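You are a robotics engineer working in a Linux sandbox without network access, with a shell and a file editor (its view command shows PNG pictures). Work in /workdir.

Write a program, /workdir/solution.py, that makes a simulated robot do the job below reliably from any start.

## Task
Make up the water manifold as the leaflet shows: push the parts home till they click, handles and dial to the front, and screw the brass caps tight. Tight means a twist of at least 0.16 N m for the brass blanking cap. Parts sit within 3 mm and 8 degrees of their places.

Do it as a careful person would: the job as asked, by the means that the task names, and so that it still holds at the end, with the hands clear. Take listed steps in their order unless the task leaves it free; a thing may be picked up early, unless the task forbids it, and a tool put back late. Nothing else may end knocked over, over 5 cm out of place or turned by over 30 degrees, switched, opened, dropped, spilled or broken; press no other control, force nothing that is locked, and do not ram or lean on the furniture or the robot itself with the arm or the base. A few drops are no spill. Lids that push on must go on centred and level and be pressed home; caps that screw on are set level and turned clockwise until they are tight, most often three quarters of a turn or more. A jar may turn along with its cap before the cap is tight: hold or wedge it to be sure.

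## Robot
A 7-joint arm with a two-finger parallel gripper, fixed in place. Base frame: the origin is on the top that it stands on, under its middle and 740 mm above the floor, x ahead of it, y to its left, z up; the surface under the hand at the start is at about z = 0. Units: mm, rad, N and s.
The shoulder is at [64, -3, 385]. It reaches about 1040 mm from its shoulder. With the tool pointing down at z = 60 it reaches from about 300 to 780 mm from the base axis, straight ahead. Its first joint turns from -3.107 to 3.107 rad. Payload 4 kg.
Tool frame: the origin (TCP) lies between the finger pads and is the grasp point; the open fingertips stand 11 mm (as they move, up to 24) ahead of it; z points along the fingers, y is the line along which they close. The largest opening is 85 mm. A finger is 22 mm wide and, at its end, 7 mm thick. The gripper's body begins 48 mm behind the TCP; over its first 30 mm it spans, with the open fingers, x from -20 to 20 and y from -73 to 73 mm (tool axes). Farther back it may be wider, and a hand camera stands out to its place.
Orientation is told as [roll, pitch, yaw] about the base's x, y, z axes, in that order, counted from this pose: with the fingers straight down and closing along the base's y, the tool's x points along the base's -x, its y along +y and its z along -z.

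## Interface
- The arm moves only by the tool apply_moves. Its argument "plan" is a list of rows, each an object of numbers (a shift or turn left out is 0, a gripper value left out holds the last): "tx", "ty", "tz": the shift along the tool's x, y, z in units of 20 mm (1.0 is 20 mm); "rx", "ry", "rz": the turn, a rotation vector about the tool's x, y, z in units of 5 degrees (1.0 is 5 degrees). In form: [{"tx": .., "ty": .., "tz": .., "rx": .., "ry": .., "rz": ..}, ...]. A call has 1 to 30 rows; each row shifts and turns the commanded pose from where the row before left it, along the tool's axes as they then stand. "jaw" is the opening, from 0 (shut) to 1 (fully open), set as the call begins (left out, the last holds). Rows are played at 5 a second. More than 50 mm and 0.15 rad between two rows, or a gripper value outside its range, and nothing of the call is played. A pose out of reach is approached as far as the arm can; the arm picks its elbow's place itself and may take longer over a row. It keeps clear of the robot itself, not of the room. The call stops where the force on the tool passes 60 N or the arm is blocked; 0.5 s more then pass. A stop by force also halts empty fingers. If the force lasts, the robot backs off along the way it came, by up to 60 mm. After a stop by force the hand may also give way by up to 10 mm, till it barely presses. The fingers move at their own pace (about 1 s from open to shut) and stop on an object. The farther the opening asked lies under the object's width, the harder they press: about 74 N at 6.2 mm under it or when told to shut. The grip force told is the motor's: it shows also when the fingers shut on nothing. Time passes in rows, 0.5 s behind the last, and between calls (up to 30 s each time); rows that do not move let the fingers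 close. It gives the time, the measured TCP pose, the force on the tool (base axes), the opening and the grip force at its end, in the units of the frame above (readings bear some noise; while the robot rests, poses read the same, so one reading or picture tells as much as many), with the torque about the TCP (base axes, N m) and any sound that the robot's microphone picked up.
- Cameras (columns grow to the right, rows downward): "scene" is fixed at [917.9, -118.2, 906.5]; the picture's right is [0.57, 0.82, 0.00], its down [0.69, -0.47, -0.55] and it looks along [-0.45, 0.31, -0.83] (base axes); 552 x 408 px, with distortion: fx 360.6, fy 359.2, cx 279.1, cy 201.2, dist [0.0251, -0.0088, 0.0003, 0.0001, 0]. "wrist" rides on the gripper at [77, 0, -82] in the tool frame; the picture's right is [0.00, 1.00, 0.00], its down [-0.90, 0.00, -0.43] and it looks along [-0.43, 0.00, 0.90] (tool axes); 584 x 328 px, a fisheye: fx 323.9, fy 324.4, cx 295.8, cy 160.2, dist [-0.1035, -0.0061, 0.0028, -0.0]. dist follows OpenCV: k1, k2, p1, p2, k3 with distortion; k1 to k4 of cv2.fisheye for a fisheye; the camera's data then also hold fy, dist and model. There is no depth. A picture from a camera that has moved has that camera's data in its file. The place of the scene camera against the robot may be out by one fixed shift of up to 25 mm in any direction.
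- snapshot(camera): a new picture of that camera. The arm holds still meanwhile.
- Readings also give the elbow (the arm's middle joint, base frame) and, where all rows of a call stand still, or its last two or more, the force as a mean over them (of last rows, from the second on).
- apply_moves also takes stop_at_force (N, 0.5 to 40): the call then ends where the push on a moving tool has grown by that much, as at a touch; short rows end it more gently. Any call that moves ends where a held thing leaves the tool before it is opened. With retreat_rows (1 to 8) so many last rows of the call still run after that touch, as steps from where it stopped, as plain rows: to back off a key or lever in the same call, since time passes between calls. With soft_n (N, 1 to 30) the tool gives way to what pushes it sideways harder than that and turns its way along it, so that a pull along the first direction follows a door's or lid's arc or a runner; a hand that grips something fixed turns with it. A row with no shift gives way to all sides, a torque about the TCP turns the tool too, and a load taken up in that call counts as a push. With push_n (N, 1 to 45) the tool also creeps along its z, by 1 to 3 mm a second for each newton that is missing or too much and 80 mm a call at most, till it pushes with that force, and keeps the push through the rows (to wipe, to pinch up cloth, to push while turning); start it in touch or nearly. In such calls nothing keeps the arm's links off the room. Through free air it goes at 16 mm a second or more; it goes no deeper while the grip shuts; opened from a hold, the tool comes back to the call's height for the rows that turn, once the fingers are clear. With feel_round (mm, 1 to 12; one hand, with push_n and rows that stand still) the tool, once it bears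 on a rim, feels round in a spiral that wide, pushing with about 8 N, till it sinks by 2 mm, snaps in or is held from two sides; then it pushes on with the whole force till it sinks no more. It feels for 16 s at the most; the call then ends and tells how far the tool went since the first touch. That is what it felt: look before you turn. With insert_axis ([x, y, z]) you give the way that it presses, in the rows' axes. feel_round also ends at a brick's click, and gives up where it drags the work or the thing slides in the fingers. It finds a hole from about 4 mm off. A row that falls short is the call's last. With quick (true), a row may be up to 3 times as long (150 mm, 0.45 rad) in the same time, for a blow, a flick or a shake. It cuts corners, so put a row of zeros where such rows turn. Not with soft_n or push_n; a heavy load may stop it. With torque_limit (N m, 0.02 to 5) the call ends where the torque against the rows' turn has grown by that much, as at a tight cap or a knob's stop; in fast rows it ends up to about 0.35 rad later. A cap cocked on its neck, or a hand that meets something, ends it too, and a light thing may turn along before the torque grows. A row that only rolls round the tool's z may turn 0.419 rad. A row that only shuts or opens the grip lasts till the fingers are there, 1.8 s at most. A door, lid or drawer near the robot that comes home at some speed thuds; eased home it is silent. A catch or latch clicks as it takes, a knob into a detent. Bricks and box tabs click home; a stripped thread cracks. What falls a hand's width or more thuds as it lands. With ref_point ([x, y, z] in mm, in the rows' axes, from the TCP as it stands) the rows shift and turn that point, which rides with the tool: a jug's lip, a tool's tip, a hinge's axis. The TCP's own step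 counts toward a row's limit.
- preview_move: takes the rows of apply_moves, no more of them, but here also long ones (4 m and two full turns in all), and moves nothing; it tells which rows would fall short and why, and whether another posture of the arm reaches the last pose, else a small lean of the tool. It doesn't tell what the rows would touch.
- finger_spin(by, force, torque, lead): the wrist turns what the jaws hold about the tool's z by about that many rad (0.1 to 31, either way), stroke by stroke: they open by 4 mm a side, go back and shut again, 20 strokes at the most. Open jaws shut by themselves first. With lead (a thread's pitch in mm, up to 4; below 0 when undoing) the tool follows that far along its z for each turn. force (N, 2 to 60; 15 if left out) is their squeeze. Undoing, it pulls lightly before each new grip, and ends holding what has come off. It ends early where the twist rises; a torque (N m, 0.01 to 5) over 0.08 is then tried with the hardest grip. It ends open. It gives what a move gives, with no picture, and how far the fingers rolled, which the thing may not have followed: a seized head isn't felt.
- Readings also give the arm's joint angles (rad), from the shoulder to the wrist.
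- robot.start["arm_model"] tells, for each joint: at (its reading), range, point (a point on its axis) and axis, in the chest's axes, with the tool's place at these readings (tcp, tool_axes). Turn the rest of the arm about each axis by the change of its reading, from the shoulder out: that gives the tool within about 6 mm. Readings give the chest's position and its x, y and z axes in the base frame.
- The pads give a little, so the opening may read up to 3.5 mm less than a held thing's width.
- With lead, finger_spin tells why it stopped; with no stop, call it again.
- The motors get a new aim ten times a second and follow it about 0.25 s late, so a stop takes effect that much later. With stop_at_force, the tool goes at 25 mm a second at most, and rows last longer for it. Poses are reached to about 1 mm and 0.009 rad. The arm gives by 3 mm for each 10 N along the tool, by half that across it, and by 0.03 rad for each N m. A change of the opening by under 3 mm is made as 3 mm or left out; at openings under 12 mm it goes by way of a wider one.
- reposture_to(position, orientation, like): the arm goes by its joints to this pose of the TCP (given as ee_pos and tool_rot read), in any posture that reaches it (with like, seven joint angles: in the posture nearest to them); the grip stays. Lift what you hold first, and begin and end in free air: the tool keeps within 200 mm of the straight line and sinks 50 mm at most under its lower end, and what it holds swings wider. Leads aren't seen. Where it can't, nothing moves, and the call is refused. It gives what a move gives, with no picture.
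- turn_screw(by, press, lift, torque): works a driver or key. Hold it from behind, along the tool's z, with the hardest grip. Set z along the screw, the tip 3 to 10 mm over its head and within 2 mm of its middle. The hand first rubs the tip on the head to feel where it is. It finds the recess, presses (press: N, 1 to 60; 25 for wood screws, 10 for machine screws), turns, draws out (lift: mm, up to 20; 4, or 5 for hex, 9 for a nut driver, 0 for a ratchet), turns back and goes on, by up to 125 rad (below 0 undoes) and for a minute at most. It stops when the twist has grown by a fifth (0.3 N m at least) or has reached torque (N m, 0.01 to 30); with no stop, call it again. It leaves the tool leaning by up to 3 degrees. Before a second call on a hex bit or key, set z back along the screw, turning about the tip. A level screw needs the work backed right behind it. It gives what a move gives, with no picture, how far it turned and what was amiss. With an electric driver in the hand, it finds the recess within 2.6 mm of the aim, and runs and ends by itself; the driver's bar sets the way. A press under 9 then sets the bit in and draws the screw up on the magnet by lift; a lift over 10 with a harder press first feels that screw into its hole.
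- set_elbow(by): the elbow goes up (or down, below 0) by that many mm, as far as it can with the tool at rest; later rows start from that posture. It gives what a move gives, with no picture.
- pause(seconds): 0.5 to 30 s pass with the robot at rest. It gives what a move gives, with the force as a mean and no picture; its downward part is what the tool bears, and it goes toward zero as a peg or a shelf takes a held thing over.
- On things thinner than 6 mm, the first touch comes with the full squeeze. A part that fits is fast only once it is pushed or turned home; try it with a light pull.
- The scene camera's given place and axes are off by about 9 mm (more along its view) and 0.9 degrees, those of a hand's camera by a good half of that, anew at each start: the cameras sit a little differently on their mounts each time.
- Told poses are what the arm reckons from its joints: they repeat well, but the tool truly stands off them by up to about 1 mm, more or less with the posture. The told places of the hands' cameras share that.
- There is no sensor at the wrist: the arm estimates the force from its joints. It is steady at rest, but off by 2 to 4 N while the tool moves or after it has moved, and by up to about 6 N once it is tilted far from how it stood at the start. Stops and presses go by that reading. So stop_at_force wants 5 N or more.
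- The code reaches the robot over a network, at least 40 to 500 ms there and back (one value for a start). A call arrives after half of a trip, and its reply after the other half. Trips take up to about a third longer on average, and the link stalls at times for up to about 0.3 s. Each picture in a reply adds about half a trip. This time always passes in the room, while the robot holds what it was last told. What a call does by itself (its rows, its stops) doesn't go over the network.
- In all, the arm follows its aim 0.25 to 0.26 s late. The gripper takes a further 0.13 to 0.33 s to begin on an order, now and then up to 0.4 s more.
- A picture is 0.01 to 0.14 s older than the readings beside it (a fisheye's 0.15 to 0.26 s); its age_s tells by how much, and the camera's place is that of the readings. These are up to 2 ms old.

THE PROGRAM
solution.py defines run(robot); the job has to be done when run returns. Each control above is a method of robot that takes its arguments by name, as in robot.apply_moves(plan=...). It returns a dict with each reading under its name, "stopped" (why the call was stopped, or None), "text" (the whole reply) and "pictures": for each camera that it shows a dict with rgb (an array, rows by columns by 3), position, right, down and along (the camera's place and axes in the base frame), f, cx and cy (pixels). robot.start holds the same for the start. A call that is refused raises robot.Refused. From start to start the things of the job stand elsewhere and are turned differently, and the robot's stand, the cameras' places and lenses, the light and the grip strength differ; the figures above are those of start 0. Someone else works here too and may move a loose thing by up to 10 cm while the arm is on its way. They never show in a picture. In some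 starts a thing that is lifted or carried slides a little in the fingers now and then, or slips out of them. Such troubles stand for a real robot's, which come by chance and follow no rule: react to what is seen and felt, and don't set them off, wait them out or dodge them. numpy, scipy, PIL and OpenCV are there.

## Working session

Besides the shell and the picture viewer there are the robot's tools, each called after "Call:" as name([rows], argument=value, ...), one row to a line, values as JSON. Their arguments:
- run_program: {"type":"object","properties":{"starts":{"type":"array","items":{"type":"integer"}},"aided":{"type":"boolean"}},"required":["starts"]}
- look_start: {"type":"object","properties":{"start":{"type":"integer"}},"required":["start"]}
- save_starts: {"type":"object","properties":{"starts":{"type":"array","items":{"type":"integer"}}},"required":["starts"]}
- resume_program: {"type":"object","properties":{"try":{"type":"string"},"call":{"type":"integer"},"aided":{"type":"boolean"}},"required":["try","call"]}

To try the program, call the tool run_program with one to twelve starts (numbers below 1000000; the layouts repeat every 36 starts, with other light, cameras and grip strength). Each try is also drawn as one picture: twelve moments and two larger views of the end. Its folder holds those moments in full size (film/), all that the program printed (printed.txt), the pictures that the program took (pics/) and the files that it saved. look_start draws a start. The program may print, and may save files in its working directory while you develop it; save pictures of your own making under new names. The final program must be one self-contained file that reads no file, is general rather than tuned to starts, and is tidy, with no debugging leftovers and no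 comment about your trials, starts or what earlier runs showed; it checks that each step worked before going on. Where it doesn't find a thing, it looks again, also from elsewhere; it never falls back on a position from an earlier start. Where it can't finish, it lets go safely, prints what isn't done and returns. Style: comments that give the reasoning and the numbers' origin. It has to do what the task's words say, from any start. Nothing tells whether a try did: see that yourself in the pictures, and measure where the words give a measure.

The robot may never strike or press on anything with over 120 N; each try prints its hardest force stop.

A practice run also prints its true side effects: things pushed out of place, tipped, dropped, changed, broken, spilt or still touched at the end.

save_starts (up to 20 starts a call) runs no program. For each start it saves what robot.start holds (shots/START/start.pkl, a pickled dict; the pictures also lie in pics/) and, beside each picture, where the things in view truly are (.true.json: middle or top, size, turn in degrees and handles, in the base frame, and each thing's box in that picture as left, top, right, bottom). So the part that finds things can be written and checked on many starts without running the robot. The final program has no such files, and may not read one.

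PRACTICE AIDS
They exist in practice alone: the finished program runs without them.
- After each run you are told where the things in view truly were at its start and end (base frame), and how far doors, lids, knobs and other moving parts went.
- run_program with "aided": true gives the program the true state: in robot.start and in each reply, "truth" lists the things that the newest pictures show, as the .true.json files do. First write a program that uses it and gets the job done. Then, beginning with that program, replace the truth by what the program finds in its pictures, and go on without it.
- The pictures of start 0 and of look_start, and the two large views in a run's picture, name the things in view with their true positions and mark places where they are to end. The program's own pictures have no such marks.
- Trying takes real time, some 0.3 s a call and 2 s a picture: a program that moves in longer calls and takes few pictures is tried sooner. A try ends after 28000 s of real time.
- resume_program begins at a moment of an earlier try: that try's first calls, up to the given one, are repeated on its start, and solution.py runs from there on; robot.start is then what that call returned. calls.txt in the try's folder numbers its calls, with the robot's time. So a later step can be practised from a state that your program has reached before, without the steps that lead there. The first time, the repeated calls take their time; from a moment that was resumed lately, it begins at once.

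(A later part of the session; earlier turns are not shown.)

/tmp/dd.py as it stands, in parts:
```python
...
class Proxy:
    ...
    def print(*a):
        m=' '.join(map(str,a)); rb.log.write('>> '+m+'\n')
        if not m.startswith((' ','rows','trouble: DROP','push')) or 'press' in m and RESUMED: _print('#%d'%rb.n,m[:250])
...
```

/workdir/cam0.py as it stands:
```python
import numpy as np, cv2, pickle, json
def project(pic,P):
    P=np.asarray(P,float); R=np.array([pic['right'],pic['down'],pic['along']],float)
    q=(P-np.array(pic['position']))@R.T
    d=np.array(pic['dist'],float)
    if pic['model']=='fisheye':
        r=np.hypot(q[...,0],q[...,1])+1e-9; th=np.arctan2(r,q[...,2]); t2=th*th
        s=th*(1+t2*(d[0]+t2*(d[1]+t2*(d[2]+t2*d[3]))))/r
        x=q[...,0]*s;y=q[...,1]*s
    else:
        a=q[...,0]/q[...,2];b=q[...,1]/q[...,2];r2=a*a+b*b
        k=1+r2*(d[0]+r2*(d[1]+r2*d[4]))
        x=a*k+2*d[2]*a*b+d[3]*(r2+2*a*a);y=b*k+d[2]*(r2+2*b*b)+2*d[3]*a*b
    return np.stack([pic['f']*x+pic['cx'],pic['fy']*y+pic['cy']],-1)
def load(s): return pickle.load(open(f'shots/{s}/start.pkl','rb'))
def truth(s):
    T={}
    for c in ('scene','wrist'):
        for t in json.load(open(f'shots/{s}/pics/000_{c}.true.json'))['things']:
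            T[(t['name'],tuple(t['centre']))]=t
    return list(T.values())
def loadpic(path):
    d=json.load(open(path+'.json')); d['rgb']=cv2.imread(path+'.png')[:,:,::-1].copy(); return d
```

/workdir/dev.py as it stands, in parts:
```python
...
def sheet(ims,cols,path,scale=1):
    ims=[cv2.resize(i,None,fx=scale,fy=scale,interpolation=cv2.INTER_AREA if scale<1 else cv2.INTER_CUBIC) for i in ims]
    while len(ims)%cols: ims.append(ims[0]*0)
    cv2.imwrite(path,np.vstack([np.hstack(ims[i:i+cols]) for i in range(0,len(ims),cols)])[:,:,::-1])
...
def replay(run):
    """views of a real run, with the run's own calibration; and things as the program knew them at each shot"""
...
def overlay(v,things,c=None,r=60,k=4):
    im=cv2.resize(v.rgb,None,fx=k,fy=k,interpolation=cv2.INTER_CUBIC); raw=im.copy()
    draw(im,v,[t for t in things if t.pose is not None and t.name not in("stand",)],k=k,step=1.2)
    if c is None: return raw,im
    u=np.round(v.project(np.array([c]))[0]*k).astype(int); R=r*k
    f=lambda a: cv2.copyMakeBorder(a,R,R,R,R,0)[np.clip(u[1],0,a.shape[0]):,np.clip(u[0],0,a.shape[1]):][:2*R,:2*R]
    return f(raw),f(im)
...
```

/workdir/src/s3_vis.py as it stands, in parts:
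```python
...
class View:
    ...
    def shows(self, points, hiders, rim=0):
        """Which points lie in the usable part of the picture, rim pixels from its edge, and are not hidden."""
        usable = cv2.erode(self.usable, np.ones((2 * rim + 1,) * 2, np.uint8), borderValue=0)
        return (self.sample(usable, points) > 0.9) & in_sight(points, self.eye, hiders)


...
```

Call:
run_program(starts=[36,38,41,44,47,50,53,56,59,62,65,68], aided=true)

```text
start 36: the program ran to its end; ended at 1771 s after 751 calls; force stops 0; side effects: none; picture: runs/057_start36/film.png
truly, at the start (base frame, mm): long copper pipe middle [80.0, 298.0, 54.0], turned 0.0 degrees; short copper pipe middle [224.0, 298.0, 39.0], turned 0.0 degrees; long copper pipe middle [128.0, 298.0, 54.0], turned 0.0 degrees; short copper pipe middle [176.0, 298.0, 39.0], turned 0.0 degrees; blue service valve middle [865.0, 140.0, 14.0], turned 128.0 degrees; red service valve middle [595.0, 397.0, 14.0], turned 78.0 degrees; green service valve middle [640.0, 94.0, 14.0], turned 176.0 degrees; brass blanking cap middle [621.0, 214.0, 9.0], turned 72.0 degrees; brass blanking cap middle [715.0, 202.0, 9.0], turned -107.0 degrees; brass blanking cap middle [736.0, 292.0, 9.0], turned -119.0 degrees; straight coupler middle [315.0, 359.0, 13.0], turned 130.0 degrees; test gauge middle [179.0, 182.0, 12.0], turned -95.0 degrees; manifold leaflet middle [322.0, 519.0, 133.0], turned -7.0 degrees
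truly, at the end (base frame, mm): long copper pipe middle [321.0, 213.0, 97.0], turned -8.0 degrees; short copper pipe middle [519.0, 213.0, 82.0], turned 176.0 degrees; long copper pipe middle [453.0, 213.0, 97.0], turned -53.0 degrees; short copper pipe middle [387.0, 213.0, 82.0], turned -71.0 degrees; blue service valve middle [321.0, 206.0, 153.0], turned -2.0 degrees; red service valve middle [387.0, 206.0, 123.0], turned 0.0 degrees; green service valve middle [453.0, 206.0, 153.0], turned 0.0 degrees; brass blanking cap middle [387.0, 213.0, 161.0], turned 81.0 degrees; brass blanking cap middle [453.0, 213.0, 191.0], turned -41.0 degrees; brass blanking cap middle [321.0, 213.0, 191.0], turned -118.0 degrees; straight coupler middle [519.0, 213.0, 117.0], turned 90.0 degrees; test gauge middle [519.0, 213.0, 167.0], turned -1.0 degrees; manifold leaflet middle [322.0, 519.0, 133.0], turned -7.0 degrees
#751 DONE t=1770 cpu=175 pics=91

start 38: the program ran to its end; ended at 1588 s after 762 calls; force stops 0; side effects: none; picture: runs/057_start38/film.png
truly, at the start (base frame, mm): long copper pipe middle [298.0, 620.0, 54.0], turned -90.0 degrees; short copper pipe middle [298.0, 476.0, 39.0], turned -90.0 degrees; long copper pipe middle [298.0, 572.0, 54.0], turned -90.0 degrees; short copper pipe middle [298.0, 524.0, 39.0], turned -90.0 degrees; blue service valve middle [42.0, 351.0, 14.0], turned -177.0 degrees; red service valve middle [390.0, -199.0, 14.0], turned -84.0 degrees; green service valve middle [417.0, 80.0, 14.0], turned 122.0 degrees; brass blanking cap middle [242.0, 75.0, 9.0], turned -67.0 degrees; brass blanking cap middle [200.0, -87.0, 9.0], turned -124.0 degrees; brass blanking cap middle [361.0, -120.0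, 9.0], turned 114.0 degrees; straight coupler middle [363.0, 267.0, 13.0], turned 151.0 degrees; test gauge middle [360.0, 453.0, 12.0], turned -12.0 degrees; manifold leaflet middle [533.0, 357.0, 133.0], turned -97.0 degrees
truly, at the end (base frame, mm): long copper pipe middle [298.0, 620.0, 54.0], turned -90.0 degrees; short copper pipe middle [298.0, 476.0, 39.0], turned -90.0 degrees; long copper pipe middle [258.0, 484.0, 48.0], turned -71.0 degrees; short copper pipe middle [298.0, 524.0, 39.0], turned -90.0 degrees; blue service valve middle [42.0, 351.0, 14.0], turned -177.0 degrees; red service valve middle [390.0, -199.0, 14.0], turned -84.0 degrees; green service valve middle [417.0, 80.0, 14.0], turned 122.0 degrees; brass blanking cap middle [242.0, 75.0, 9.0], turned -67.0 degrees; brass blanking cap middle [200.0, -87.0, 9.0], turned -124.0 degrees; brass blanking cap middle [361.0, -120.0, 9.0], turned 114.0 degrees; straight coupler middle [363.0, 267.0, 13.0], turned 151.0 degrees; test gauge middle [360.0, 453.0, 12.0], turned -12.0 degrees
#227 trouble: not to be seen: long pipe
#313 trouble: a close look does not bear out the long pipe
#368 trouble: a close look does not bear out the long pipe
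#419 trouble: a close look does not bear out the long pipe
#490 trouble: a close look does not bear out the long pipe
#670 trouble: not to be seen: long pipe
#762 trouble: a close look does not bear out the long pipe
#762 not done: long pipe, short pipe, long pipe, short pipe, blue valve, red valve, green valve, coupler, cap, cap, cap, gauge

start 41: the program ran to its end; ended at 332 s after 136 calls; force stops 0; side effects: none; picture: runs/057_start41/film.png
truly, at the start (base frame, mm): long copper pipe middle [298.0, 20.0, 54.0], turned -90.0 degrees; short copper pipe middle [298.0, -124.0, 39.0], turned -90.0 degrees; long copper pipe middle [298.0, -28.0, 54.0], turned -90.0 degrees; short copper pipe middle [298.0, -76.0, 39.0], turned -90.0 degrees; blue service valve middle [76.0, -340.0, 14.0], turned -13.0 degrees; red service valve middle [84.0, -565.0, 14.0], turned -72.0 degrees; green service valve middle [102.0, -464.0, 14.0], turned -168.0 degrees; brass blanking cap middle [247.0, -565.0, 9.0], turned -121.0 degrees; brass blanking cap middle [320.0, -628.0, 9.0], turned -62.0 degrees; brass blanking cap middle [355.0, -736.0, 9.0], turned -104.0 degrees; straight coupler middle [342.0, -91.0, 13.0], turned -15.0 degrees; test gauge middle [471.0, -41.0, 12.0], turned -40.0 degrees; manifold leaflet middle [501.0, -344.0, 133.0], turned -87.0 degrees
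truly, at the end (base frame, mm): long copper pipe middle [298.0, 20.0, 54.0], turned -90.0 degrees; short copper pipe middle [298.0, -124.0, 39.0], turned -90.0 degrees; long copper pipe middle [467.0, -122.0, 7.0], turned -85.0 degrees; short copper pipe middle [298.0, -76.0, 39.0], turned -90.0 degrees; blue service valve middle [76.0, -340.0, 14.0], turned -13.0 degrees; red service valve middle [84.0, -565.0, 14.0], turned -72.0 degrees; green service valve middle [102.0, -464.0, 14.0], turned -168.0 degrees; brass blanking cap middle [247.0, -565.0, 9.0], turned -121.0 degrees; brass blanking cap middle [320.0, -628.0, 9.0], turned -62.0 degrees; brass blanking cap middle [355.0, -736.0, 9.0], turned -104.0 degrees; straight coupler middle [412.0, -90.0, 13.0], turned 166.0 degrees; test gauge middle [471.0, -41.0, 12.0], turned -40.0 degrees; manifold leaflet middle [501.0, -344.0, 133.0], turned -87.0 degrees
#90 trouble: no place from which to look
#115 trouble: the hand finds no hold on the long pipe
#119 trouble: the hand finds no hold on the long pipe
#123 trouble: the hand finds no hold on the long pipe
#127 trouble: the hand finds no hold on the long pipe
#131 trouble: the hand finds no hold on the long pipe
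#135 trouble: the hand finds no hold on the long pipe
#136 not done: long pipe, short pipe, long pipe, short pipe, blue valve, red valve, green valve, coupler, cap, cap, cap, gauge

start 44: the program ran to its end; ended at 4248 s after 2061 calls; force stops 0; side effects: none; picture: runs/057_start44/film.png
truly, at the start (base frame, mm): long copper pipe middle [267.0, 154.0, 54.0], turned -45.0 degrees; short copper pipe middle [369.0, 52.0, 39.0], turned -45.0 degrees; long copper pipe middle [301.0, 120.0, 54.0], turned -45.0 degrees; short copper pipe middle [335.0, 86.0, 39.0], turned -45.0 degrees; blue service valve middle [485.0, -312.0, 14.0], turned 11.0 degrees; red service valve middle [590.0, -370.0, 14.0], turned 48.0 degrees; green service valve middle [614.0, -289.0, 14.0], turned -118.0 degrees; brass blanking cap middle [611.0, -174.0, 9.0], turned -41.0 degrees; brass blanking cap middle [755.0, -276.0, 9.0], turned 141.0 degrees; brass blanking cap middle [803.0, -313.0, 9.0], turned 92.0 degrees; straight coupler middle [196.0, -181.0, 13.0], turned -80.0 degrees; test gauge middle [280.0, 32.0, 12.0], turned 155.0 degrees; manifold leaflet middle [684.0, 31.0, 133.0], turned -26.0 degrees
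truly, at the end (base frame, mm): long copper pipe middle [378.0, -76.0, 97.0], turned -97.0 degrees; short copper pipe middle [496.0, -100.0, 33.0], turned -66.0 degrees; long copper pipe middle [471.0, -170.0, 97.0], turned -101.0 degrees; short copper pipe middle [424.0, -123.0, 82.0], turned -42.0 degrees; blue service valve middle [485.0, -312.0, 14.0], turned 11.0 degrees; red service valve middle [590.0, -370.0, 14.0], turned 48.0 degrees; green service valve middle [614.0, -289.0, 14.0], turned -118.0 degrees; brass blanking cap middle [611.0, -174.0, 9.0], turned -41.0 degrees; brass blanking cap middle [755.0, -276.0, 9.0], turned 141.0 degrees; brass blanking cap middle [803.0, -313.0, 9.0], turned 92.0 degrees; straight coupler middle [196.0, -181.0, 13.0], turned -80.0 degrees; test gauge middle [280.0, 32.0, 12.0], turned 155.0 degrees
#439 trouble: not to be seen: short pipe
#710 trouble: not to be seen: short pipe
#996 trouble: not to be seen: short pipe
#1266 trouble: not to be seen: short pipe
#1574 trouble: not to be seen: short pipe
#1842 trouble: not to be seen: short pipe
#2060 trouble: not to be seen: short pipe
#2061 not done: short pipe, blue valve, red valve, green valve, coupler, cap, cap, cap, gauge

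start 47: the program ran to its end; ended at 2898 s after 1411 calls; force stops 0; side effects: none; picture: runs/057_start47/film.png
truly, at the start (base frame, mm): long copper pipe middle [80.0, 298.0, 54.0], turned 0.0 degrees; short copper pipe middle [224.0, 298.0, 39.0], turned 0.0 degrees; long copper pipe middle [128.0, 298.0, 54.0], turned 0.0 degrees; short copper pipe middle [176.0, 298.0, 39.0], turned 0.0 degrees; blue service valve middle [544.0, 47.0, 14.0], turned 101.0 degrees; red service valve middle [763.0, 113.0, 14.0], turned -41.0 degrees; green service valve middle [785.0, 337.0, 14.0], turned -27.0 degrees; brass blanking cap middle [611.0, 156.0, 9.0], turned -96.0 degrees; brass blanking cap middle [734.0, 208.0, 9.0], turned -8.0 degrees; brass blanking cap middle [814.0, 222.0, 9.0], turned -18.0 degrees; straight coupler middle [180.0, 364.0, 13.0], turned 65.0 degrees; test gauge middle [336.0, 114.0, 16.0], turned 3.0 degrees; manifold leaflet middle [461.0, 504.0, 133.0], turned 19.0 degrees
truly, at the end (base frame, mm): long copper pipe middle [80.0, 298.0, 54.0], turned 0.0 degrees; short copper pipe middle [224.0, 298.0, 39.0], turned 0.0 degrees; long copper pipe middle [321.0, 213.0, 97.0], turned -37.0 degrees; short copper pipe middle [241.0, 286.0, 61.0], turned 11.0 degrees; blue service valve middle [544.0, 47.0, 14.0], turned 101.0 degrees; red service valve middle [763.0, 113.0, 14.0], turned -41.0 degrees; green service valve middle [785.0, 337.0, 14.0], turned -27.0 degrees; brass blanking cap middle [611.0, 156.0, 9.0], turned -96.0 degrees; brass blanking cap middle [734.0, 208.0, 9.0], turned -8.0 degrees; brass blanking cap middle [814.0, 222.0, 9.0], turned -18.0 degrees; straight coupler middle [180.0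, 364.0, 13.0], turned 65.0 degrees; test gauge middle [336.0, 114.0, 16.0], turned 3.0 degrees
#197 trouble: not to be seen: short pipe
#391 trouble: the arm was blocked (arm near the robot's body); the commanded pose is now the measured one
#571 trouble: not to be seen: short pipe
#731 trouble: not to be seen: short pipe
#986 trouble: a close look does not bear out the short pipe
#1262 trouble: a close look does not bear out the short pipe
#1411 trouble: a close look does not bear out the short pipe
#1411 not done: short pipe, long pipe, short pipe, blue valve, red valve, green valve, coupler, cap, cap, cap, gauge

start 50: the program ran to its end; ended at 1469 s after 627 calls; force stops 0; side effects: none; picture: runs/057_start50/film.png
truly, at the start (base frame, mm): long copper pipe middle [197.0, 225.0, 54.0], turned -45.0 degrees; short copper pipe middle [298.0, 123.0, 39.0], turned -45.0 degrees; long copper pipe middle [230.0, 191.0, 54.0], turned -45.0 degrees; short copper pipe middle [264.0, 157.0, 39.0], turned -45.0 degrees; blue service valve middle [496.0, -337.0, 14.0], turned 75.0 degrees; red service valve middle [587.0, -387.0, 14.0], turned -93.0 degrees; green service valve middle [553.0, -90.0, 14.0], turned -98.0 degrees; brass blanking cap middle [608.0, -140.0, 9.0], turned -42.0 degrees; brass blanking cap middle [673.0, -224.0, 9.0], turned -43.0 degrees; brass blanking cap middle [817.0, -348.0, 9.0], turned 64.0 degrees; straight coupler middle [256.0, -137.0, 13.0], turned 102.0 degrees; test gauge middle [275.0, 310.0, 12.0], turned 16.0 degrees; manifold leaflet middle [593.0, 176.0, 133.0], turned -35.0 degrees
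truly, at the end (base frame, mm): long copper pipe middle [307.0, -6.0, 97.0], turned -168.0 degrees; short copper pipe middle [354.0, -52.0, 82.0], turned -92.0 degrees; long copper pipe middle [400.0, -99.0, 97.0], turned -107.0 degrees; blue service valve middle [302.0, -10.0, 153.0], turned -46.0 degrees; red service valve middle [349.0, -57.0, 123.0], turned -46.0 degrees; green service valve middle [395.0, -104.0, 153.0], turned -45.0 degrees; brass blanking cap middle [307.0, -6.0, 191.0], turned -30.0 degrees; brass blanking cap middle [400.0, -99.0, 191.0], turned 85.0 degrees; straight coupler middle [447.0, -146.0, 117.0], turned -107.0 degrees; test gauge middle [447.0, -146.0, 167.0], turned -45.0 degrees; manifold leaflet middle [593.0, 176.0, 133.0], turned -35.0 degrees
#627 DONE t=1468 cpu=166 pics=75

start 53: the program ran to its end; ended at 3184 s after 1460 calls; force stops 1, the hardest at 88 N; side effects: none; picture: runs/057_start53/film.png
truly, at the start (base frame, mm): long copper pipe middle [130.0, 248.0, 54.0], turned 0.0 degrees; short copper pipe middle [274.0, 248.0, 39.0], turned 0.0 degrees; long copper pipe middle [178.0, 248.0, 54.0], turned 0.0 degrees; short copper pipe middle [226.0, 248.0, 39.0], turned 0.0 degrees; blue service valve middle [565.0, 68.0, 14.0], turned -179.0 degrees; red service valve middle [781.0, 295.0, 14.0], turned 171.0 degrees; green service valve middle [487.0, 269.0, 14.0], turned -83.0 degrees; brass blanking cap middle [626.0, 252.0, 9.0], turned 122.0 degrees; brass blanking cap middle [773.0, 137.0, 9.0], turned -9.0 degrees; brass blanking cap middle [809.0, 219.0, 9.0], turned 118.0 degrees; straight coupler middle [68.0, 440.0, 13.0], turned 159.0 degrees; test gauge middle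 [159.0, 347.0, 12.0], turned 140.0 degrees
truly, at the end (base frame, mm): long copper pipe middle [130.0, 248.0, 54.0], turned 0.0 degrees; short copper pipe middle [274.0, 248.0, 39.0], turned 0.0 degrees; long copper pipe middle [371.0, 163.0, 97.0], turned -48.0 degrees; short copper pipe middle [321.0, 232.0, 33.0], turned -14.0 degrees; blue service valve middle [565.0, 68.0, 14.0], turned -179.0 degrees; red service valve middle [781.0, 295.0, 14.0], turned 171.0 degrees; green service valve middle [487.0, 269.0, 14.0], turned -83.0 degrees; brass blanking cap middle [626.0, 252.0, 9.0], turned 122.0 degrees; brass blanking cap middle [773.0, 137.0, 9.0], turned -9.0 degrees; brass blanking cap middle [809.0, 219.0, 9.0], turned 118.0 degrees; straight coupler middle [68.0, 440.0, 13.0], turned 159.0 degrees; test gauge middle [159.0, 347.0, 12.0], turned 140.0 degrees; manifold leaflet middle [569.0, 472.0, 133.0], turned 3.0 degrees
#163 trouble: the arm was blocked (arm near the robot's body); the commanded pose is now the measured one
#623 trouble: not to be seen: short pipe
#634 trouble: the force on the tool passed its limit at 88 N (the readings are from after the stop); the commanded pose is now the measured one
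#789 trouble: not to be seen: short pipe
#1114 trouble: a close look does not bear out the short pipe
#1370 trouble: the arm was blocked (arm near the robot's body); the commanded pose is now the measured one
#1459 trouble: the arm was blocked (hand on something outside); the commanded pose is now the measured one
#1460 not done: short pipe, long pipe, short pipe, blue valve, red valve, green valve, coupler, cap, cap, cap, gauge

start 56: the program ran to its end; ended at 1431 s after 693 calls; force stops 0; side effects: none; picture: runs/057_start56/film.png
truly, at the start (base frame, mm): long copper pipe middle [720.0, -198.0, 54.0], turned -180.0 degrees; short copper pipe middle [576.0, -198.0, 39.0], turned -180.0 degrees; long copper pipe middle [672.0, -198.0, 54.0], turned -180.0 degrees; short copper pipe middle [624.0, -198.0, 39.0], turned -180.0 degrees; blue service valve middle [218.0, -259.0, 14.0], turned 33.0 degrees; red service valve middle [167.0, -68.0, 14.0], turned 48.0 degrees; green service valve middle [323.0, 7.0, 14.0], turned -55.0 degrees; brass blanking cap middle [181.0, -164.0, 9.0], turned -146.0 degrees; brass blanking cap middle [39.0, -173.0, 9.0], turned 144.0 degrees; brass blanking cap middle [37.0, -292.0, 9.0], turned -107.0 degrees; straight coupler middle [502.0, 135.0, 13.0], turned 96.0 degrees; test gauge middle [602.0, -147.0, 12.0], turned 92.0 degrees; manifold leaflet middle [498.0, -380.0, 133.0], turned 173.0 degrees
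truly, at the end (base frame, mm): long copper pipe middle [479.0, -113.0, 97.0], turned 83.0 degrees; short copper pipe middle [413.0, -113.0, 82.0], turned 179.0 degrees; long copper pipe middle [347.0, -113.0, 97.0], turned -172.0 degrees; short copper pipe middle [281.0, -113.0, 82.0], turned -124.0 degrees; blue service valve middle [479.0, -106.0, 153.0], turned 180.0 degrees; red service valve middle [413.0, -106.0, 123.0], turned 180.0 degrees; green service valve middle [347.0, -106.0, 153.0], turned -180.0 degrees; brass blanking cap middle [413.0, -113.0, 161.0], turned 136.0 degrees; brass blanking cap middle [479.0, -113.0, 191.0], turned -159.0 degrees; brass blanking cap middle [347.0, -113.0, 191.0], turned -38.0 degrees; straight coupler middle [281.0, -113.0, 117.0], turned -110.0 degrees; test gauge middle [281.0, -113.0, 167.0], turned -178.0 degrees; manifold leaflet middle [498.0, -380.0, 133.0], turned 173.0 degrees
#545 trouble: the held thing left the tool; the commanded pose is now the measured one
#693 DONE t=1430 cpu=168 pics=84

start 59: the program ran to its end; ended at 1603 s after 753 calls; force stops 0; side effects: none; picture: runs/057_start59/film.png
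truly, at the start (base frame, mm): long copper pipe middle [267.0, 154.0, 54.0], turned -45.0 degrees; short copper pipe middle [369.0, 52.0, 39.0], turned -45.0 degrees; long copper pipe middle [301.0, 120.0, 54.0], turned -45.0 degrees; short copper pipe middle [335.0, 86.0, 39.0], turned -45.0 degrees; blue service valve middle [605.0, -494.0, 14.0], turned 10.0 degrees; red service valve middle [664.0, -608.0, 14.0], turned 121.0 degrees; green service valve middle [524.0, -44.0, 14.0], turned -59.0 degrees; brass blanking cap middle [611.0, -111.0, 9.0], turned -133.0 degrees; brass blanking cap middle [670.0, -440.0, 9.0], turned -55.0 degrees; brass blanking cap middle [677.0, -344.0, 9.0], turned 156.0 degrees; straight coupler middle [398.0, -277.0, 13.0], turned 5.0 degrees; test gauge middle [334.0, 213.0, 12.0], turned -137.0 degrees; manifold leaflet middle [722.0, 14.0, 133.0], turned -38.0 degrees
truly, at the end (base frame, mm): long copper pipe middle [378.0, -76.0, 97.0], turned -97.0 degrees; short copper pipe middle [424.0, -123.0, 82.0], turned -176.0 degrees; long copper pipe middle [471.0, -170.0, 97.0], turned -95.0 degrees; short copper pipe middle [518.0, -216.0, 82.0], turned -112.0 degrees; blue service valve middle [373.0, -81.0, 153.0], turned -42.0 degrees; red service valve middle [419.0, -128.0, 123.0], turned -45.0 degrees; green service valve middle [466.0, -174.0, 153.0], turned -45.0 degrees; brass blanking cap middle [471.0, -170.0, 191.0], turned -172.0 degrees; brass blanking cap middle [424.0, -123.0, 161.0], turned -46.0 degrees; brass blanking cap middle [378.0, -76.0, 191.0], turned -159.0 degrees; straight coupler middle [518.0, -216.0, 117.0], turned 80.0 degrees; test gauge middle [518.0, -216.0, 167.0], turned -44.0 degrees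; manifold leaflet middle [722.0, 14.0, 133.0], turned -38.0 degrees
#175 trouble: the held thing left the tool; the commanded pose is now the measured one
#307 trouble: the red valve is no longer where it was
#753 DONE t=1603 cpu=294 pics=87

start 62: the program ran to its end; ended at 1364 s after 665 calls; force stops 0; side effects: none; picture: runs/057_start62/film.png
truly, at the start (base frame, mm): long copper pipe middle [298.0, 20.0, 54.0], turned -90.0 degrees; short copper pipe middle [298.0, -124.0, 39.0], turned -90.0 degrees; long copper pipe middle [298.0, -28.0, 54.0], turned -90.0 degrees; short copper pipe middle [298.0, -76.0, 39.0], turned -90.0 degrees; blue service valve middle [342.0, -460.0, 14.0], turned 139.0 degrees; red service valve middle [95.0, -699.0, 14.0], turned 10.0 degrees; green service valve middle [185.0, -670.0, 14.0], turned -25.0 degrees; brass blanking cap middle [207.0, -543.0, 9.0], turned -95.0 degrees; brass blanking cap middle [249.0, -623.0, 9.0], turned -179.0 degrees; brass blanking cap middle [251.0, -766.0, 9.0], turned -47.0 degrees; straight coupler middle [332.0, -273.0, 13.0], turned 143.0 degrees; test gauge middle [355.0, -102.0, 12.0], turned 146.0 degrees; manifold leaflet middle [529.0, -291.0, 133.0], turned -90.0 degrees
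truly, at the end (base frame, mm): long copper pipe middle [213.0, -353.0, 97.0], turned -162.0 degrees; long copper pipe middle [213.0, -221.0, 97.0], turned -137.0 degrees; short copper pipe middle [213.0, -287.0, 82.0], turned -132.0 degrees; blue service valve middle [206.0, -221.0, 153.0], turned -89.0 degrees; red service valve middle [206.0, -287.0, 123.0], turned -88.0 degrees; green service valve middle [206.0, -354.0, 153.0], turned -86.0 degrees; brass blanking cap middle [213.0, -287.0, 161.0], turned 129.0 degrees; brass blanking cap middle [213.0, -221.0, 191.0], turned -155.0 degrees; brass blanking cap middle [213.0, -353.0, 191.0], turned 36.0 degrees; straight coupler middle [213.0, -419.0, 117.0], turned -18.0 degrees; test gauge middle [213.0, -419.0, 167.0], turned -91.0 degrees; manifold leaflet middle [533.0, -291.0, 133.0], turned -89.0 degrees
#665 DONE t=1363 cpu=193 pics=87

start 65: the program ran to its end; ended at 1274 s after 511 calls; force stops 0; side effects: none; picture: runs/057_start65/film.png
truly, at the start (base frame, mm): long copper pipe middle [720.0, 298.0, 54.0], turned -135.0 degrees; short copper pipe middle [618.0, 197.0, 39.0], turned -135.0 degrees; long copper pipe middle [686.0, 264.0, 54.0], turned -135.0 degrees; short copper pipe middle [652.0, 231.0, 39.0], turned -135.0 degrees; blue service valve middle [305.0, 186.0, 14.0], turned 81.0 degrees; red service valve middle [241.0, 95.0, 14.0], turned 56.0 degrees; green service valve middle [364.0, -73.0, 14.0], turned -157.0 degrees; brass blanking cap middle [222.0, -95.0, 9.0], turned -147.0 degrees; brass blanking cap middle [238.0, -173.0, 9.0], turned 49.0 degrees; brass blanking cap middle [234.0, -306.0, 9.0], turned -156.0 degrees; straight coupler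 middle [615.0, 123.0, 13.0], turned -63.0 degrees; test gauge middle [761.0, 188.0, 12.0], turned 91.0 degrees; manifold leaflet middle [620.0, -126.0, 133.0], turned -131.0 degrees
truly, at the end (base frame, mm): 
#433 trouble: the jaws closed to 32 mm, which is not the red valve
#447 trouble: the jaws closed to 32 mm, which is not the red valve
#456 trouble: the red valve is no longer where it was
#473 trouble: the jaws closed to 32 mm, which is not the red valve
#487 trouble: the jaws closed to 32 mm, which is not the red valve
#501 trouble: the jaws closed to 32 mm, which is not the red valve
#510 trouble: the red valve is no longer where it was
#511 not done: red valve, green valve, coupler, cap, cap, cap, gauge

start 68: the program ran to its end; ended at 2129 s after 924 calls; force stops 0; side effects: none; picture: runs/057_start68/film.png
truly, at the start (base frame, mm): long copper pipe middle [298.0, 20.0, 54.0], turned -90.0 degrees; short copper pipe middle [298.0, -124.0, 39.0], turned -90.0 degrees; long copper pipe middle [298.0, -28.0, 54.0], turned -90.0 degrees; short copper pipe middle [298.0, -76.0, 39.0], turned -90.0 degrees; blue service valve middle [198.0, -547.0, 14.0], turned 143.0 degrees; red service valve middle [60.0, -464.0, 14.0], turned 29.0 degrees; green service valve middle [64.0, -636.0, 14.0], turned -38.0 degrees; brass blanking cap middle [300.0, -531.0, 9.0], turned -58.0 degrees; brass blanking cap middle [292.0, -640.0, 9.0], turned 49.0 degrees; brass blanking cap middle [155.0, -702.0, 9.0], turned 83.0 degrees; straight coupler middle [314.0, -301.0, 13.0], turned -156.0 degrees; test gauge middle [425.0, -38.0, 12.0], turned 126.0 degrees; manifold leaflet middle [493.0, -382.0, 133.0], turned -98.0 degrees
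truly, at the end (base frame, mm): long copper pipe middle [213.0, -353.0, 97.0], turned -57.0 degrees; short copper pipe middle [213.0, -419.0, 82.0], turned 40.0 degrees; long copper pipe middle [213.0, -221.0, 97.0], turned -128.0 degrees; short copper pipe middle [213.0, -287.0, 82.0], turned -151.0 degrees; blue service valve middle [206.0, -221.0, 153.0], turned -90.0 degrees; red service valve middle [206.0, -287.0, 123.0], turned -89.0 degrees; green service valve middle [206.0, -353.0, 153.0], turned -89.0 degrees; brass blanking cap middle [395.0, -431.0, 18.0], turned -105.0 degrees; brass blanking cap middle [292.0, -640.0, 9.0], turned 49.0 degrees; brass blanking cap middle [155.0, -702.0, 9.0], turned 83.0 degrees; straight coupler middle [213.0, -419.0, 117.0], turned -71.0 degrees; test gauge middle [425.0, -38.0, 12.0], turned 126.0 degrees; manifold leaflet middle [502.0, -380.0, 133.0], turned -96.0 degrees
#371 trouble: the held thing left the tool; the commanded pose is now the measured one
#414 trouble: the long pipe is no longer where it was
#601 trouble: the held thing left the tool; the commanded pose is now the measured one
#924 trouble: no place from which to look
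#924 trouble: no place from which to look
#924 trouble: no place from which to look
#924 trouble: no place from which to look
#924 trouble: no place from which to look
#924 trouble: no place from which to look
#924 trouble: no place from which to look
#924 not done: cap, cap, cap, gauge
```

```bash
cd /workdir && cat lg.sh lc.sh && cat dev.py && for s in 36 38 41 44 47 50 53 56 59 62 65 68; do echo "== $s"; grep -a "DROPPED" runs/057_start$s/log.txt | cut -c1-90; done
```

```text
#!/bin/sh
# the program's own prints of runs
for d in /workdir/runs/$1*; do echo "== $d"; grep -a '^>>' $d/log.txt | cut -c4-${2:-170}; done
#!/bin/sh
# compact call log: lc.sh RUN FROM TO
python - "$@" <<'P'
import sys,re,glob
f=glob.glob('/workdir/runs/%s*/log.txt'%sys.argv[1])[0]; a,b=int(sys.argv[2]),int(sys.argv[3]); n=0
for l in open(f,errors='ignore'):
    m=re.match(r'#(\d+) ',l)
    if m: n=int(m[1])
    if a<=n<=b and ' pause ' not in l and 'swing refused' not in l:
        l=re.sub(r"reposture_to \{.*?\}",'swing',l.rstrip()); l=l.replace('apply_moves','mv').replace("'stop_at_force': ",'sf').replace('/logged','')
        l=re.sub(r"\{'jaw': (\d\.\d\d?)\d*\}",r'jaw\1',l); l=re.sub(r'(-?\d+)\.\d(?=[,\]].*F=)',r'\1',l); l=l.replace(', ',',')
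        if 'q' not in sys.argv[4:]: l=re.sub(r' q=\[.*?\]','',l)
        print(l[:150])
P
# offline helpers
import sys,time,pickle,json,glob,os
def load_src(parts=('s1_model','s2_arm','s3_vis','s3b_scene','s4_plan','s5_job')):
    g={}
    for p in parts:
        f=f'/workdir/src/{p}.py'
        if os.path.exists(f): exec(compile(open(f).read(),f,'exec'),g)
    return g
globals().update({k:v for k,v in load_src().items() if not k.startswith('__')})
exec(open('/workdir/src/d_truth.py').read())
import cam0
np.set_printoptions(precision=2,suppress=True,linewidth=170)
class FakeRobot:
    class Refused(Exception): pass
    def __init__(s,start): s.start=start
def layout(s):
    f=f'/workdir/truth/{s%36}.json'
    return json.load(open(f)) if os.path.exists(f) else cam0.truth(s%36)
def data(run):
    d=pickle.load(open((glob.glob(f'/workdir/runs/{run}*/data.pkl') or sorted(glob.glob(f'/workdir/runs/*_start{run}/data.pkl')))[-1],'rb'))
    for s in d['shots']: s['pic']['rgb']=cv2.imdecode(s['pic']['png'],1)[:,:,::-1].copy()
    return d
def sheet(ims,cols,path,scale=1):
    ims=[cv2.resize(i,None,fx=scale,fy=scale,interpolation=cv2.INTER_AREA if scale<1 else cv2.INTER_CUBIC) for i in ims]
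    while len(ims)%cols: ims.append(ims[0]*0)
    cv2.imwrite(path,np.vstack([np.hstack(ims[i:i+cols]) for i in range(0,len(ims),cols)])[:,:,::-1])
RUNS={int(k):v for k,v in json.load(open('/workdir/truth/runs.json')).items()}
def setup(l,calibrated=False):
    """layout l: data, true bench, true things, arm, camera, views"""
    d=data(RUNS[l]); st=dict(d['start']); st['pictures']=cam0.load(l)['pictures']
    B,W=true_world(layout(l)); arm=Arm(FakeRobot(st),lambda:W); cam=Camera(arm)
    arm.reading=dict(st); arm.reading['pictures']={'wrist':d['shots'][0]['pic']}; cam=Camera(arm)
    cam.in_tool=frame((76.9,0,-81.2),(-0.432,0,0.902),Y)
    if calibrated: cam.mount=mount_of(MOUNTS[l])
    views=[]
    for s in d['shots']:
        v=View(s['pic'],cam,s['width']); v.label=s['label']; views.append(v)
    cam.learn_wood(views[:2])
    return d,B,W,arm,cam,views
def draw(im,v,things,col=(255,0,255),k=1,step=3):
    for t in things:
        for s in t.solids:
            p,_=s.outline(carry(np.linalg.inv(t.pose),v.eye[None])[0],step)
            p=carry(t.pose,p); p=p[in_sight(p,v.eye,things)]
            for u in v.project(p): cv2.circle(im,tuple(np.round(((u+.5)*k-.5)*16).astype(int)),12 if k>2 else 0,col,-1,cv2.LINE_8,4)
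    return im
MOUNTS={int(k):np.array(v) for k,v in json.load(open('/workdir/truth/mounts.json')).items()}
def mount_of(m): return shift(m[:3])@turn(m[3:6])
if os.path.exists('/workdir/truth/mounts2.json'): REF=MOUNTS; MOUNTS={int(k):np.array(v) for k,v in json.load(open('/workdir/truth/mounts2.json')).items()}
cv2.setNumThreads(1)
def replay(run):
    """views of a real run, with the run's own calibration; and things as the program knew them at each shot"""
    d=data(run); st=dict(d['start']); st['pictures']={'wrist':d['shots'][0]['pic']}
    arm=Arm(FakeRobot(st),lambda:[]); cam=Camera(arm); cam.in_tool=d['in_tool']; cam.mount=d['mount']; cam.wood=d['wood']
    views=[]
    for s in d['shots']:
        v=View(s['pic'],cam,s['width']); v.label=s['label']; views.append(v)
    def world(i):
        ts=[stand(),manifold(),rack(),leaflet()]+kit()
        for t,(n,p,s) in zip(ts,d['poses'][i]): t.pose=p; t.seated=s
        for t in ts[4:]:
            if ts[1].pose is not None: t.seat=ts[1].pose@shift([t.place[0],0,t.place[1]])@turn(-Z*np.pi/2)
        return ts
    return d,cam,views,world
def overlay(v,things,c=None,r=60,k=4):
    im=cv2.resize(v.rgb,None,fx=k,fy=k,interpolation=cv2.INTER_CUBIC); raw=im.copy()
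    draw(im,v,[t for t in things if t.pose is not None and t.name not in("stand",)],k=k,step=1.2)
    if c is None: return raw,im
    u=np.round(v.project(np.array([c]))[0]*k).astype(int); R=r*k
    f=lambda a: cv2.copyMakeBorder(a,R,R,R,R,0)[np.clip(u[1],0,a.shape[0]):,np.clip(u[0],0,a.shape[1]):][:2*R,:2*R]
    return f(raw),f(im)
def topview(W,c,r=150,k=1.6,tools=()):
    n=int(2*r*k); ax=np.linspace(-r,r,n); im=np.full((n,n,3),(190,160,120),np.uint8); top=np.zeros((n,n))
    COL=dict(white=(240,240,240),dark=(30,30,30),brass=(200,170,40),polished=(230,200,40),copper=(190,90,40),blue=(0,60,220),red=(220,0,0),green=(0,150,40),plain=(150,120,80),dial=(255,255,255))
    eye=np.r_[c[:2],1e5]; P=np.stack(np.meshgrid(c[0]+ax,c[1]-ax),-1).reshape(-1,2); rays=unit(np.c_[P,np.zeros(len(P))]-eye)
    for t in W:
        if t.pose is None: continue
        e=(eye-t.pose[:3,3])@t.pose[:3,:3]; rr=rays@t.pose[:3,:3]
        for s in t.solids:
            z=(1e5-s.entry(e,rr)).reshape(n,n); m=z>top; top[m]=z[m]; im[m]=COL.get(s.colour,(90,90,110))
    for T,w in tools:
        for p in carry(T,hand_points(w)):
            if p[2]<60: cv2.circle(im,(int((p[0]-c[0]+r)*k),int((c[1]-p[1]+r)*k)),1,(255,0,255),-1)
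    d=unit(SHOULDER[:2]-c[:2]); cv2.arrowedLine(im,(40,40),(int(40+30*d[0]),int(40-30*d[1])),(0,0,0),2)
    return im
== 36
>> trouble: DROPPED short pipe at [221. 295. 160.]
>> trouble: DROPPED short pipe at [358. 296. 131.]
>> trouble: DROPPED blue valve at [460. 127. 160.]
>> trouble: DROPPED red valve at [616. 233.  84.]
>> trouble: DROPPED cap at [524. 306. 208.]
>> trouble: DROPPED cap at [512. 224. 233.]
>> trouble: DROPPED gauge at [305. 193. 248.]
== 38
>> trouble: DROPPED long pipe at [259. 485. 190.]
== 41
>> trouble: DROPPED long pipe at [297. -80. 190.]
== 44
>> trouble: DROPPED short pipe at [388.  21. 162.]
>> trouble: DROPPED short pipe at [ 498. -102.  150.]
== 47
>> trouble: DROPPED short pipe at [235. 292. 161.]
== 50
>> trouble: DROPPED long pipe at [290. 117. 214.]
>> trouble: DROPPED red valve at [ 380. -232.   77.]
>> trouble: DROPPED cap at [ 705. -323.  122.]
== 53
>> trouble: DROPPED short pipe at [325. 234. 164.]
== 56
>> trouble: DROPPED long pipe at [ 616. -158.  204.]
>> trouble: DROPPED red valve at [468. -85. 249.]
>> trouble: DROPPED cap at [ 233. -193.  137.]
== 59
>> trouble: DROPPED short pipe at [411. -25. 144.]
>> trouble: DROPPED red valve at [ 418. -353.   55.]
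>> trouble: DROPPED coupler at [ 502. -217.  236.]
>> trouble: DROPPED cap at [ 628. -310.  154.]
>> trouble: DROPPED cap at [ 587. -133.  117.]
>> trouble: DROPPED gauge at [398. 139.  96.]
== 62
>> trouble: DROPPED blue valve at [ 254. -308.  196.]
>> trouble: DROPPED red valve at [ 190. -461.  155.]
>> trouble: DROPPED green valve at [ 375. -513.  118.]
>> trouble: DROPPED cap at [ 220. -495.  150.]
>> trouble: DROPPED cap at [ 245. -491.  237.]
>> trouble: DROPPED gauge at [ 255. -392.  245.]
== 65
>> trouble: DROPPED long pipe at [536. 208. 190.]
>> trouble: DROPPED long pipe at [468. 116. 211.]
>> trouble: DROPPED short pipe at [524. 125. 173.]
>> trouble: DROPPED blue valve at [367. 375.  68.]
>> trouble: DROPPED red valve at [321. 188.  77.]
== 68
>> trouble: DROPPED short pipe at [ 289. -172.  164.]
>> trouble: DROPPED long pipe at [ 337. -142.  162.]
>> trouble: DROPPED short pipe at [ 292. -306.  146.]
>> trouble: DROPPED green valve at [ 157. -429.  149.]
>> trouble: DROPPED coupler at [ 329. -306.   77.]
>> trouble: DROPPED cap at [ 237. -463.  185.]
```

```bash
cd /workdir && cat t51.py t56.py t60.py; ls runs/057_start38 runs/057_start38/film
```

```text
from dev import *
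# crops of inspect shots with the believed pose after the shot: t51.py run name shots...
run,name=sys.argv[1],sys.argv[2]
d,cam,views,world=replay(run)
ims=[]
for i in map(int,sys.argv[3:]):
    W=world(min(i+1,len(views)-1)); 
    tr=[t for t in (d['shots'][i]['truth'] or [])]
    c=[t for t in W if t.name==name and t.pose is not None and not t.seated]
    c=min(c,key=lambda t:np.linalg.norm(views[i].project(t.middle[None])[0]-cam.centre))
    print(i,views[i].label,c.middle.round(1),c.pose[:3,2].round(2),c.pose[:3,0].round(2))
    a,b=overlay(views[i],[c],c.middle,r=70 if name=='gauge' else 40,k=2 if name=='gauge' else 4); ims+= [a,b]
sheet(ims,4,'/workdir/v/a.png')
from dev import *
import dev
G=load_src()
def scene_at(run,i):
    d,cam,views,world=replay(run); W=world(i)
    sc=Scene.__new__(Scene); sc.fixtures=W[:4]; sc.parts=W[4:]; _,sc.manifold,sc.rack,sc.leaflet=W[:4]; sc.walls=walls(); sc.walls.pose=sc.manifold.pose
    sc.camera=cam; sc.arm=cam.arm; cam.arm.obstacles=sc.obstacles
    return d,sc,views
if __name__=='__main__':
    run,name=sys.argv[1:3]; ii=list(map(int,sys.argv[3:]))
    d,sc,views=scene_at(run,ii[0]); vs=[views[i] for i in ii]
    c=min([t for t in sc.parts if t.name==name and t.pose is not None and not t.seated],key=lambda t:np.linalg.norm(vs[0].project(t.middle[None])[0]-sc.camera.centre))
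    mid=c.middle; print(mid,c.pose[:3,2]); print([(t['name'],t['centre'],t['yaw'],t.get('tilt')) for t in d['shots'][ii[0]]['truth'] or [] if np.linalg.norm(t['centre']-mid)<100])
    ch=Chart(vs,sc.known(but=c),shift(mid*[1,1,0]),((-90,-90),(90,90)),3); others=sc.known(but=c)
    print([(n,[round(float(s),2) for s,_ in ch.search(c,r)]) for n,r in c.rests.items()])
    ims=[]
    for bias,c.pose in sc.proposals(c,ch):
        r=refine(c,vs,others,(6,6,0,.15),finest=.3); print(bias,c.middle.round(1),c.pose[:3,2].round(2),c.pose[:3,0].round(2),np.round(r,2))
        ims+=[overlay(v,[c],mid,r=70,k=2)[1] for v in vs]
    sheet(ims[:8],4,'/workdir/v/a.png')
# planner sweep over fallen poses: t60.py first last [show]
from dev import *
from multiprocessing import Pool
def case(seed):
    rng=np.random.default_rng(seed); l=seed%36
    st=cam0.load(l); B,W=true_world(layout(l)); K=kit(); k=rng.choice([0,1,2,3,4,5,6,4,5,6,7,7,8,9,10,11,11])
    for i,q in enumerate(K):
        p=[t for t in W if t.name==q.name and not getattr(t,'used',0)]
        if not p: continue
        p=p[0]; p.used=1; p.seat=B@shift([q.place[0],0,q.place[1]])@turn(-Z*np.pi/2)
        if i<k: p.pose=p.seat; p.seated=True
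        if i==k: part=p
    try: p=part
    except NameError: return None
    others=[t for t in W if t is not p]; m0=p.middle.copy()
    name=rng.choice([n for n in p.rests for _ in range(1 if (is_upright(p.rests[n]) and p.kind!='cap') else 4)])
    for _ in range(200):
        c=m0+(p.seat[:3,3]-m0)*rng.uniform(0,1)+rng.normal(0,50,3); c[2]=0
        loc=np.linalg.inv(B)@np.r_[c,1]; on=abs(loc[0])<BOARD[0] and abs(loc[1])<BOARD[1]
        p.pose=shift(c+12*on*Z)@turn(Z*rng.uniform(0,7))@p.rests[name]@turn(Z*(0 if p.has_front else rng.uniform(0,7)))
        if gaps(others,carry(p.pose,p.skin),3).min()>-0.6: break
    else: return None
    if rng.uniform()<0.4 and not p.has_front and name=='lying':     # rolls until it meets something
        way=np.cross(Z,p.pose[:3,2])*rng.choice([-1,1])
        for _ in range(150):
            q=shift(way)@p.pose; loc=np.linalg.inv(B)@q@p.bounds.pose
            if gaps(others,carry(q,p.skin)+0.7*Z,3).min()<0 or (on and not(abs(loc[0,3])<BOARD[0] and abs(loc[1,3])<BOARD[1])): break
            p.pose=q
    return l,st,B,W,p,name
def one(seed):
    c=case(seed)
    if not c: return seed,'none',''
    l,st,B,W,p,name=c; others=[t for t in W if t is not p]
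    arm=Arm(FakeRobot(st),lambda:W); pl=Planner(arm); t0=time.time()
    cur=from_polar(to_polar(B@DOWN)[0],400,200,0,0,0); start=(cur,arm.plan(arm.pose,arm.angles,cur,85)[2])
    desc='%s %s at %s r%.0f gap%.0f'%(p.name,name,(np.linalg.inv(B)@p.pose@p.bounds.pose)[:3,3].round().tolist(),np.hypot(*(p.middle-SHOULDER)[:2]),gaps(others,carry(p.pose,p.skin),30).min()); seq=[]
    for _ in range(6):
        leans=gaps(others,carry(p.pose,p.skin),3).min()<1.5
        for kind,margin in (('fit',7),('rest',7),('fit',2.5),('rest',2.5),('push',0),('rest',1)):
            r=(not leans and pl.fitting(p,p.pose,p.seat,start,margin)) if kind=='fit' else pl.resting(p,p.seat,B,start,margin) if kind=='rest' else pl.pushing(p)
            if r: break
        if not r: return seed,'FAIL',desc+' '+' '.join(seq)
        seq.append('%s%.0f'%(kind,margin))
        if kind=='fit': return seed,'ok',desc+' '+' '.join(seq)+' %.0fs'%(time.time()-t0)
        if kind=='rest': p.pose=r[1]
        else:
            p.pose=shift(unit((r[1]-r[0])[:3,3])*PUSH)@p.pose; loc=(np.linalg.inv(B)@p.pose@p.bounds.pose)[:3,3]
            if not(abs(loc[0])<BOARD[0] and abs(loc[1])<BOARD[1]): p.pose=shift(-Z*carry(p.pose,p.skin)[:,2].min().clip(0))@p.pose
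    return seed,'LOOP',desc+' '+' '.join(seq)
if __name__=='__main__':
    n={}
    for seed,r,txt in Pool(2).imap_unordered(one,eval(sys.argv[1])):
        key=r+' '+' '.join(w for w in txt.split() if w[:3] in('fit','res','pus')); n[key]=n.get(key,0)+1
        if r not in('ok','none') or len(sys.argv)>2: print(seed,r,txt,flush=True)
    print(sorted(n.items(),key=lambda x:-x[1]))
runs/057_start38:
calls.txt
data.pkl
film
film.png
log.txt
pics
printed.txt
solution.py

runs/057_start38/film:
00_0s.png
01_46s.png
02_105s.png
03_179s.png
04_256s.png
05_366s.png
06_522s.png
07_724s.png
08_946s.png
09_1169s.png
10_1373s.png
11_1588s.png
```

```bash
cd /workdir && export OMP_NUM_THREADS=1 OPENBLAS_NUM_THREADS=1 && cat > t61.py <<'E'
# crops round a true point in the nearest shots after a given shot: t61.py run x y z first [n]
from dev import *
run=sys.argv[1]; c=np.array(list(map(float,sys.argv[2:5]))); first=int(sys.argv[5]); n=int(sys.argv[6]) if len(sys.argv)>6 else 6
d,cam,views,world=replay(run)
cand=[(np.linalg.norm(v.eye-c),i) for i,v in enumerate(views) if i>=first and v.shows(c[None],[],rim=15)[0]]
cand.sort(); ims=[]; used=[]
for dist,i in cand:
    if any(np.linalg.norm(views[i].eye-views[j].eye)<40 for j in used): continue
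    used.append(i); raw,im=overlay(views[i],world(i),c,r=60,k=3); cv2.putText(raw,'%d %s %.0f'%(i,views[i].label[-18:],dist),(4,16),0,0.5,(255,255,0),1); ims.append(raw)
    if len(ims)==n: break
sheet(ims,3,'v/a.png'); print(used,len(views))
E
grep -a "snapshot\|DROP" runs/057_start38/log.txt | head -30; python t61.py 057_start38 258 484 48 14
```

```text
#3 snapshot 0 find_manifold/logged
#6 snapshot 1 find_manifold/logged
#9 snapshot 2 find_manifold/logged
#12 snapshot 3 find_leaflet/logged
#15 snapshot 4 survey/logged
#18 snapshot 5 survey/logged
#21 snapshot 6 survey/logged
#24 snapshot 7 look_aslant/logged
#27 snapshot 8 look_aslant/logged
#31 snapshot 9 pick/logged
>> trouble: DROPPED long pipe at [259. 485. 190.]
#44 snapshot 10 find_parts/logged
#47 snapshot 11 find_parts/logged
#50 snapshot 12 find_parts/logged
#53 snapshot 13 find_parts/logged
#56 snapshot 14 find_parts/logged
#59 snapshot 15 find_parts/logged
#62 snapshot 16 find_parts/logged
#65 snapshot 17 inspect/logged
#69 snapshot 18 find_parts/logged
#72 snapshot 19 find_parts/logged
#75 snapshot 20 inspect/logged
#79 snapshot 21 find_parts/logged
#82 snapshot 22 find_parts/logged
#85 snapshot 23 find_parts/logged
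#88 snapshot 24 find_parts/logged
#91 snapshot 25 find_parts/logged
#94 snapshot 26 inspect/logged
#98 snapshot 27 find_parts/logged
#101 snapshot 28 find_parts/logged
[116, 142, 145, 83, 133, 43] 221
```

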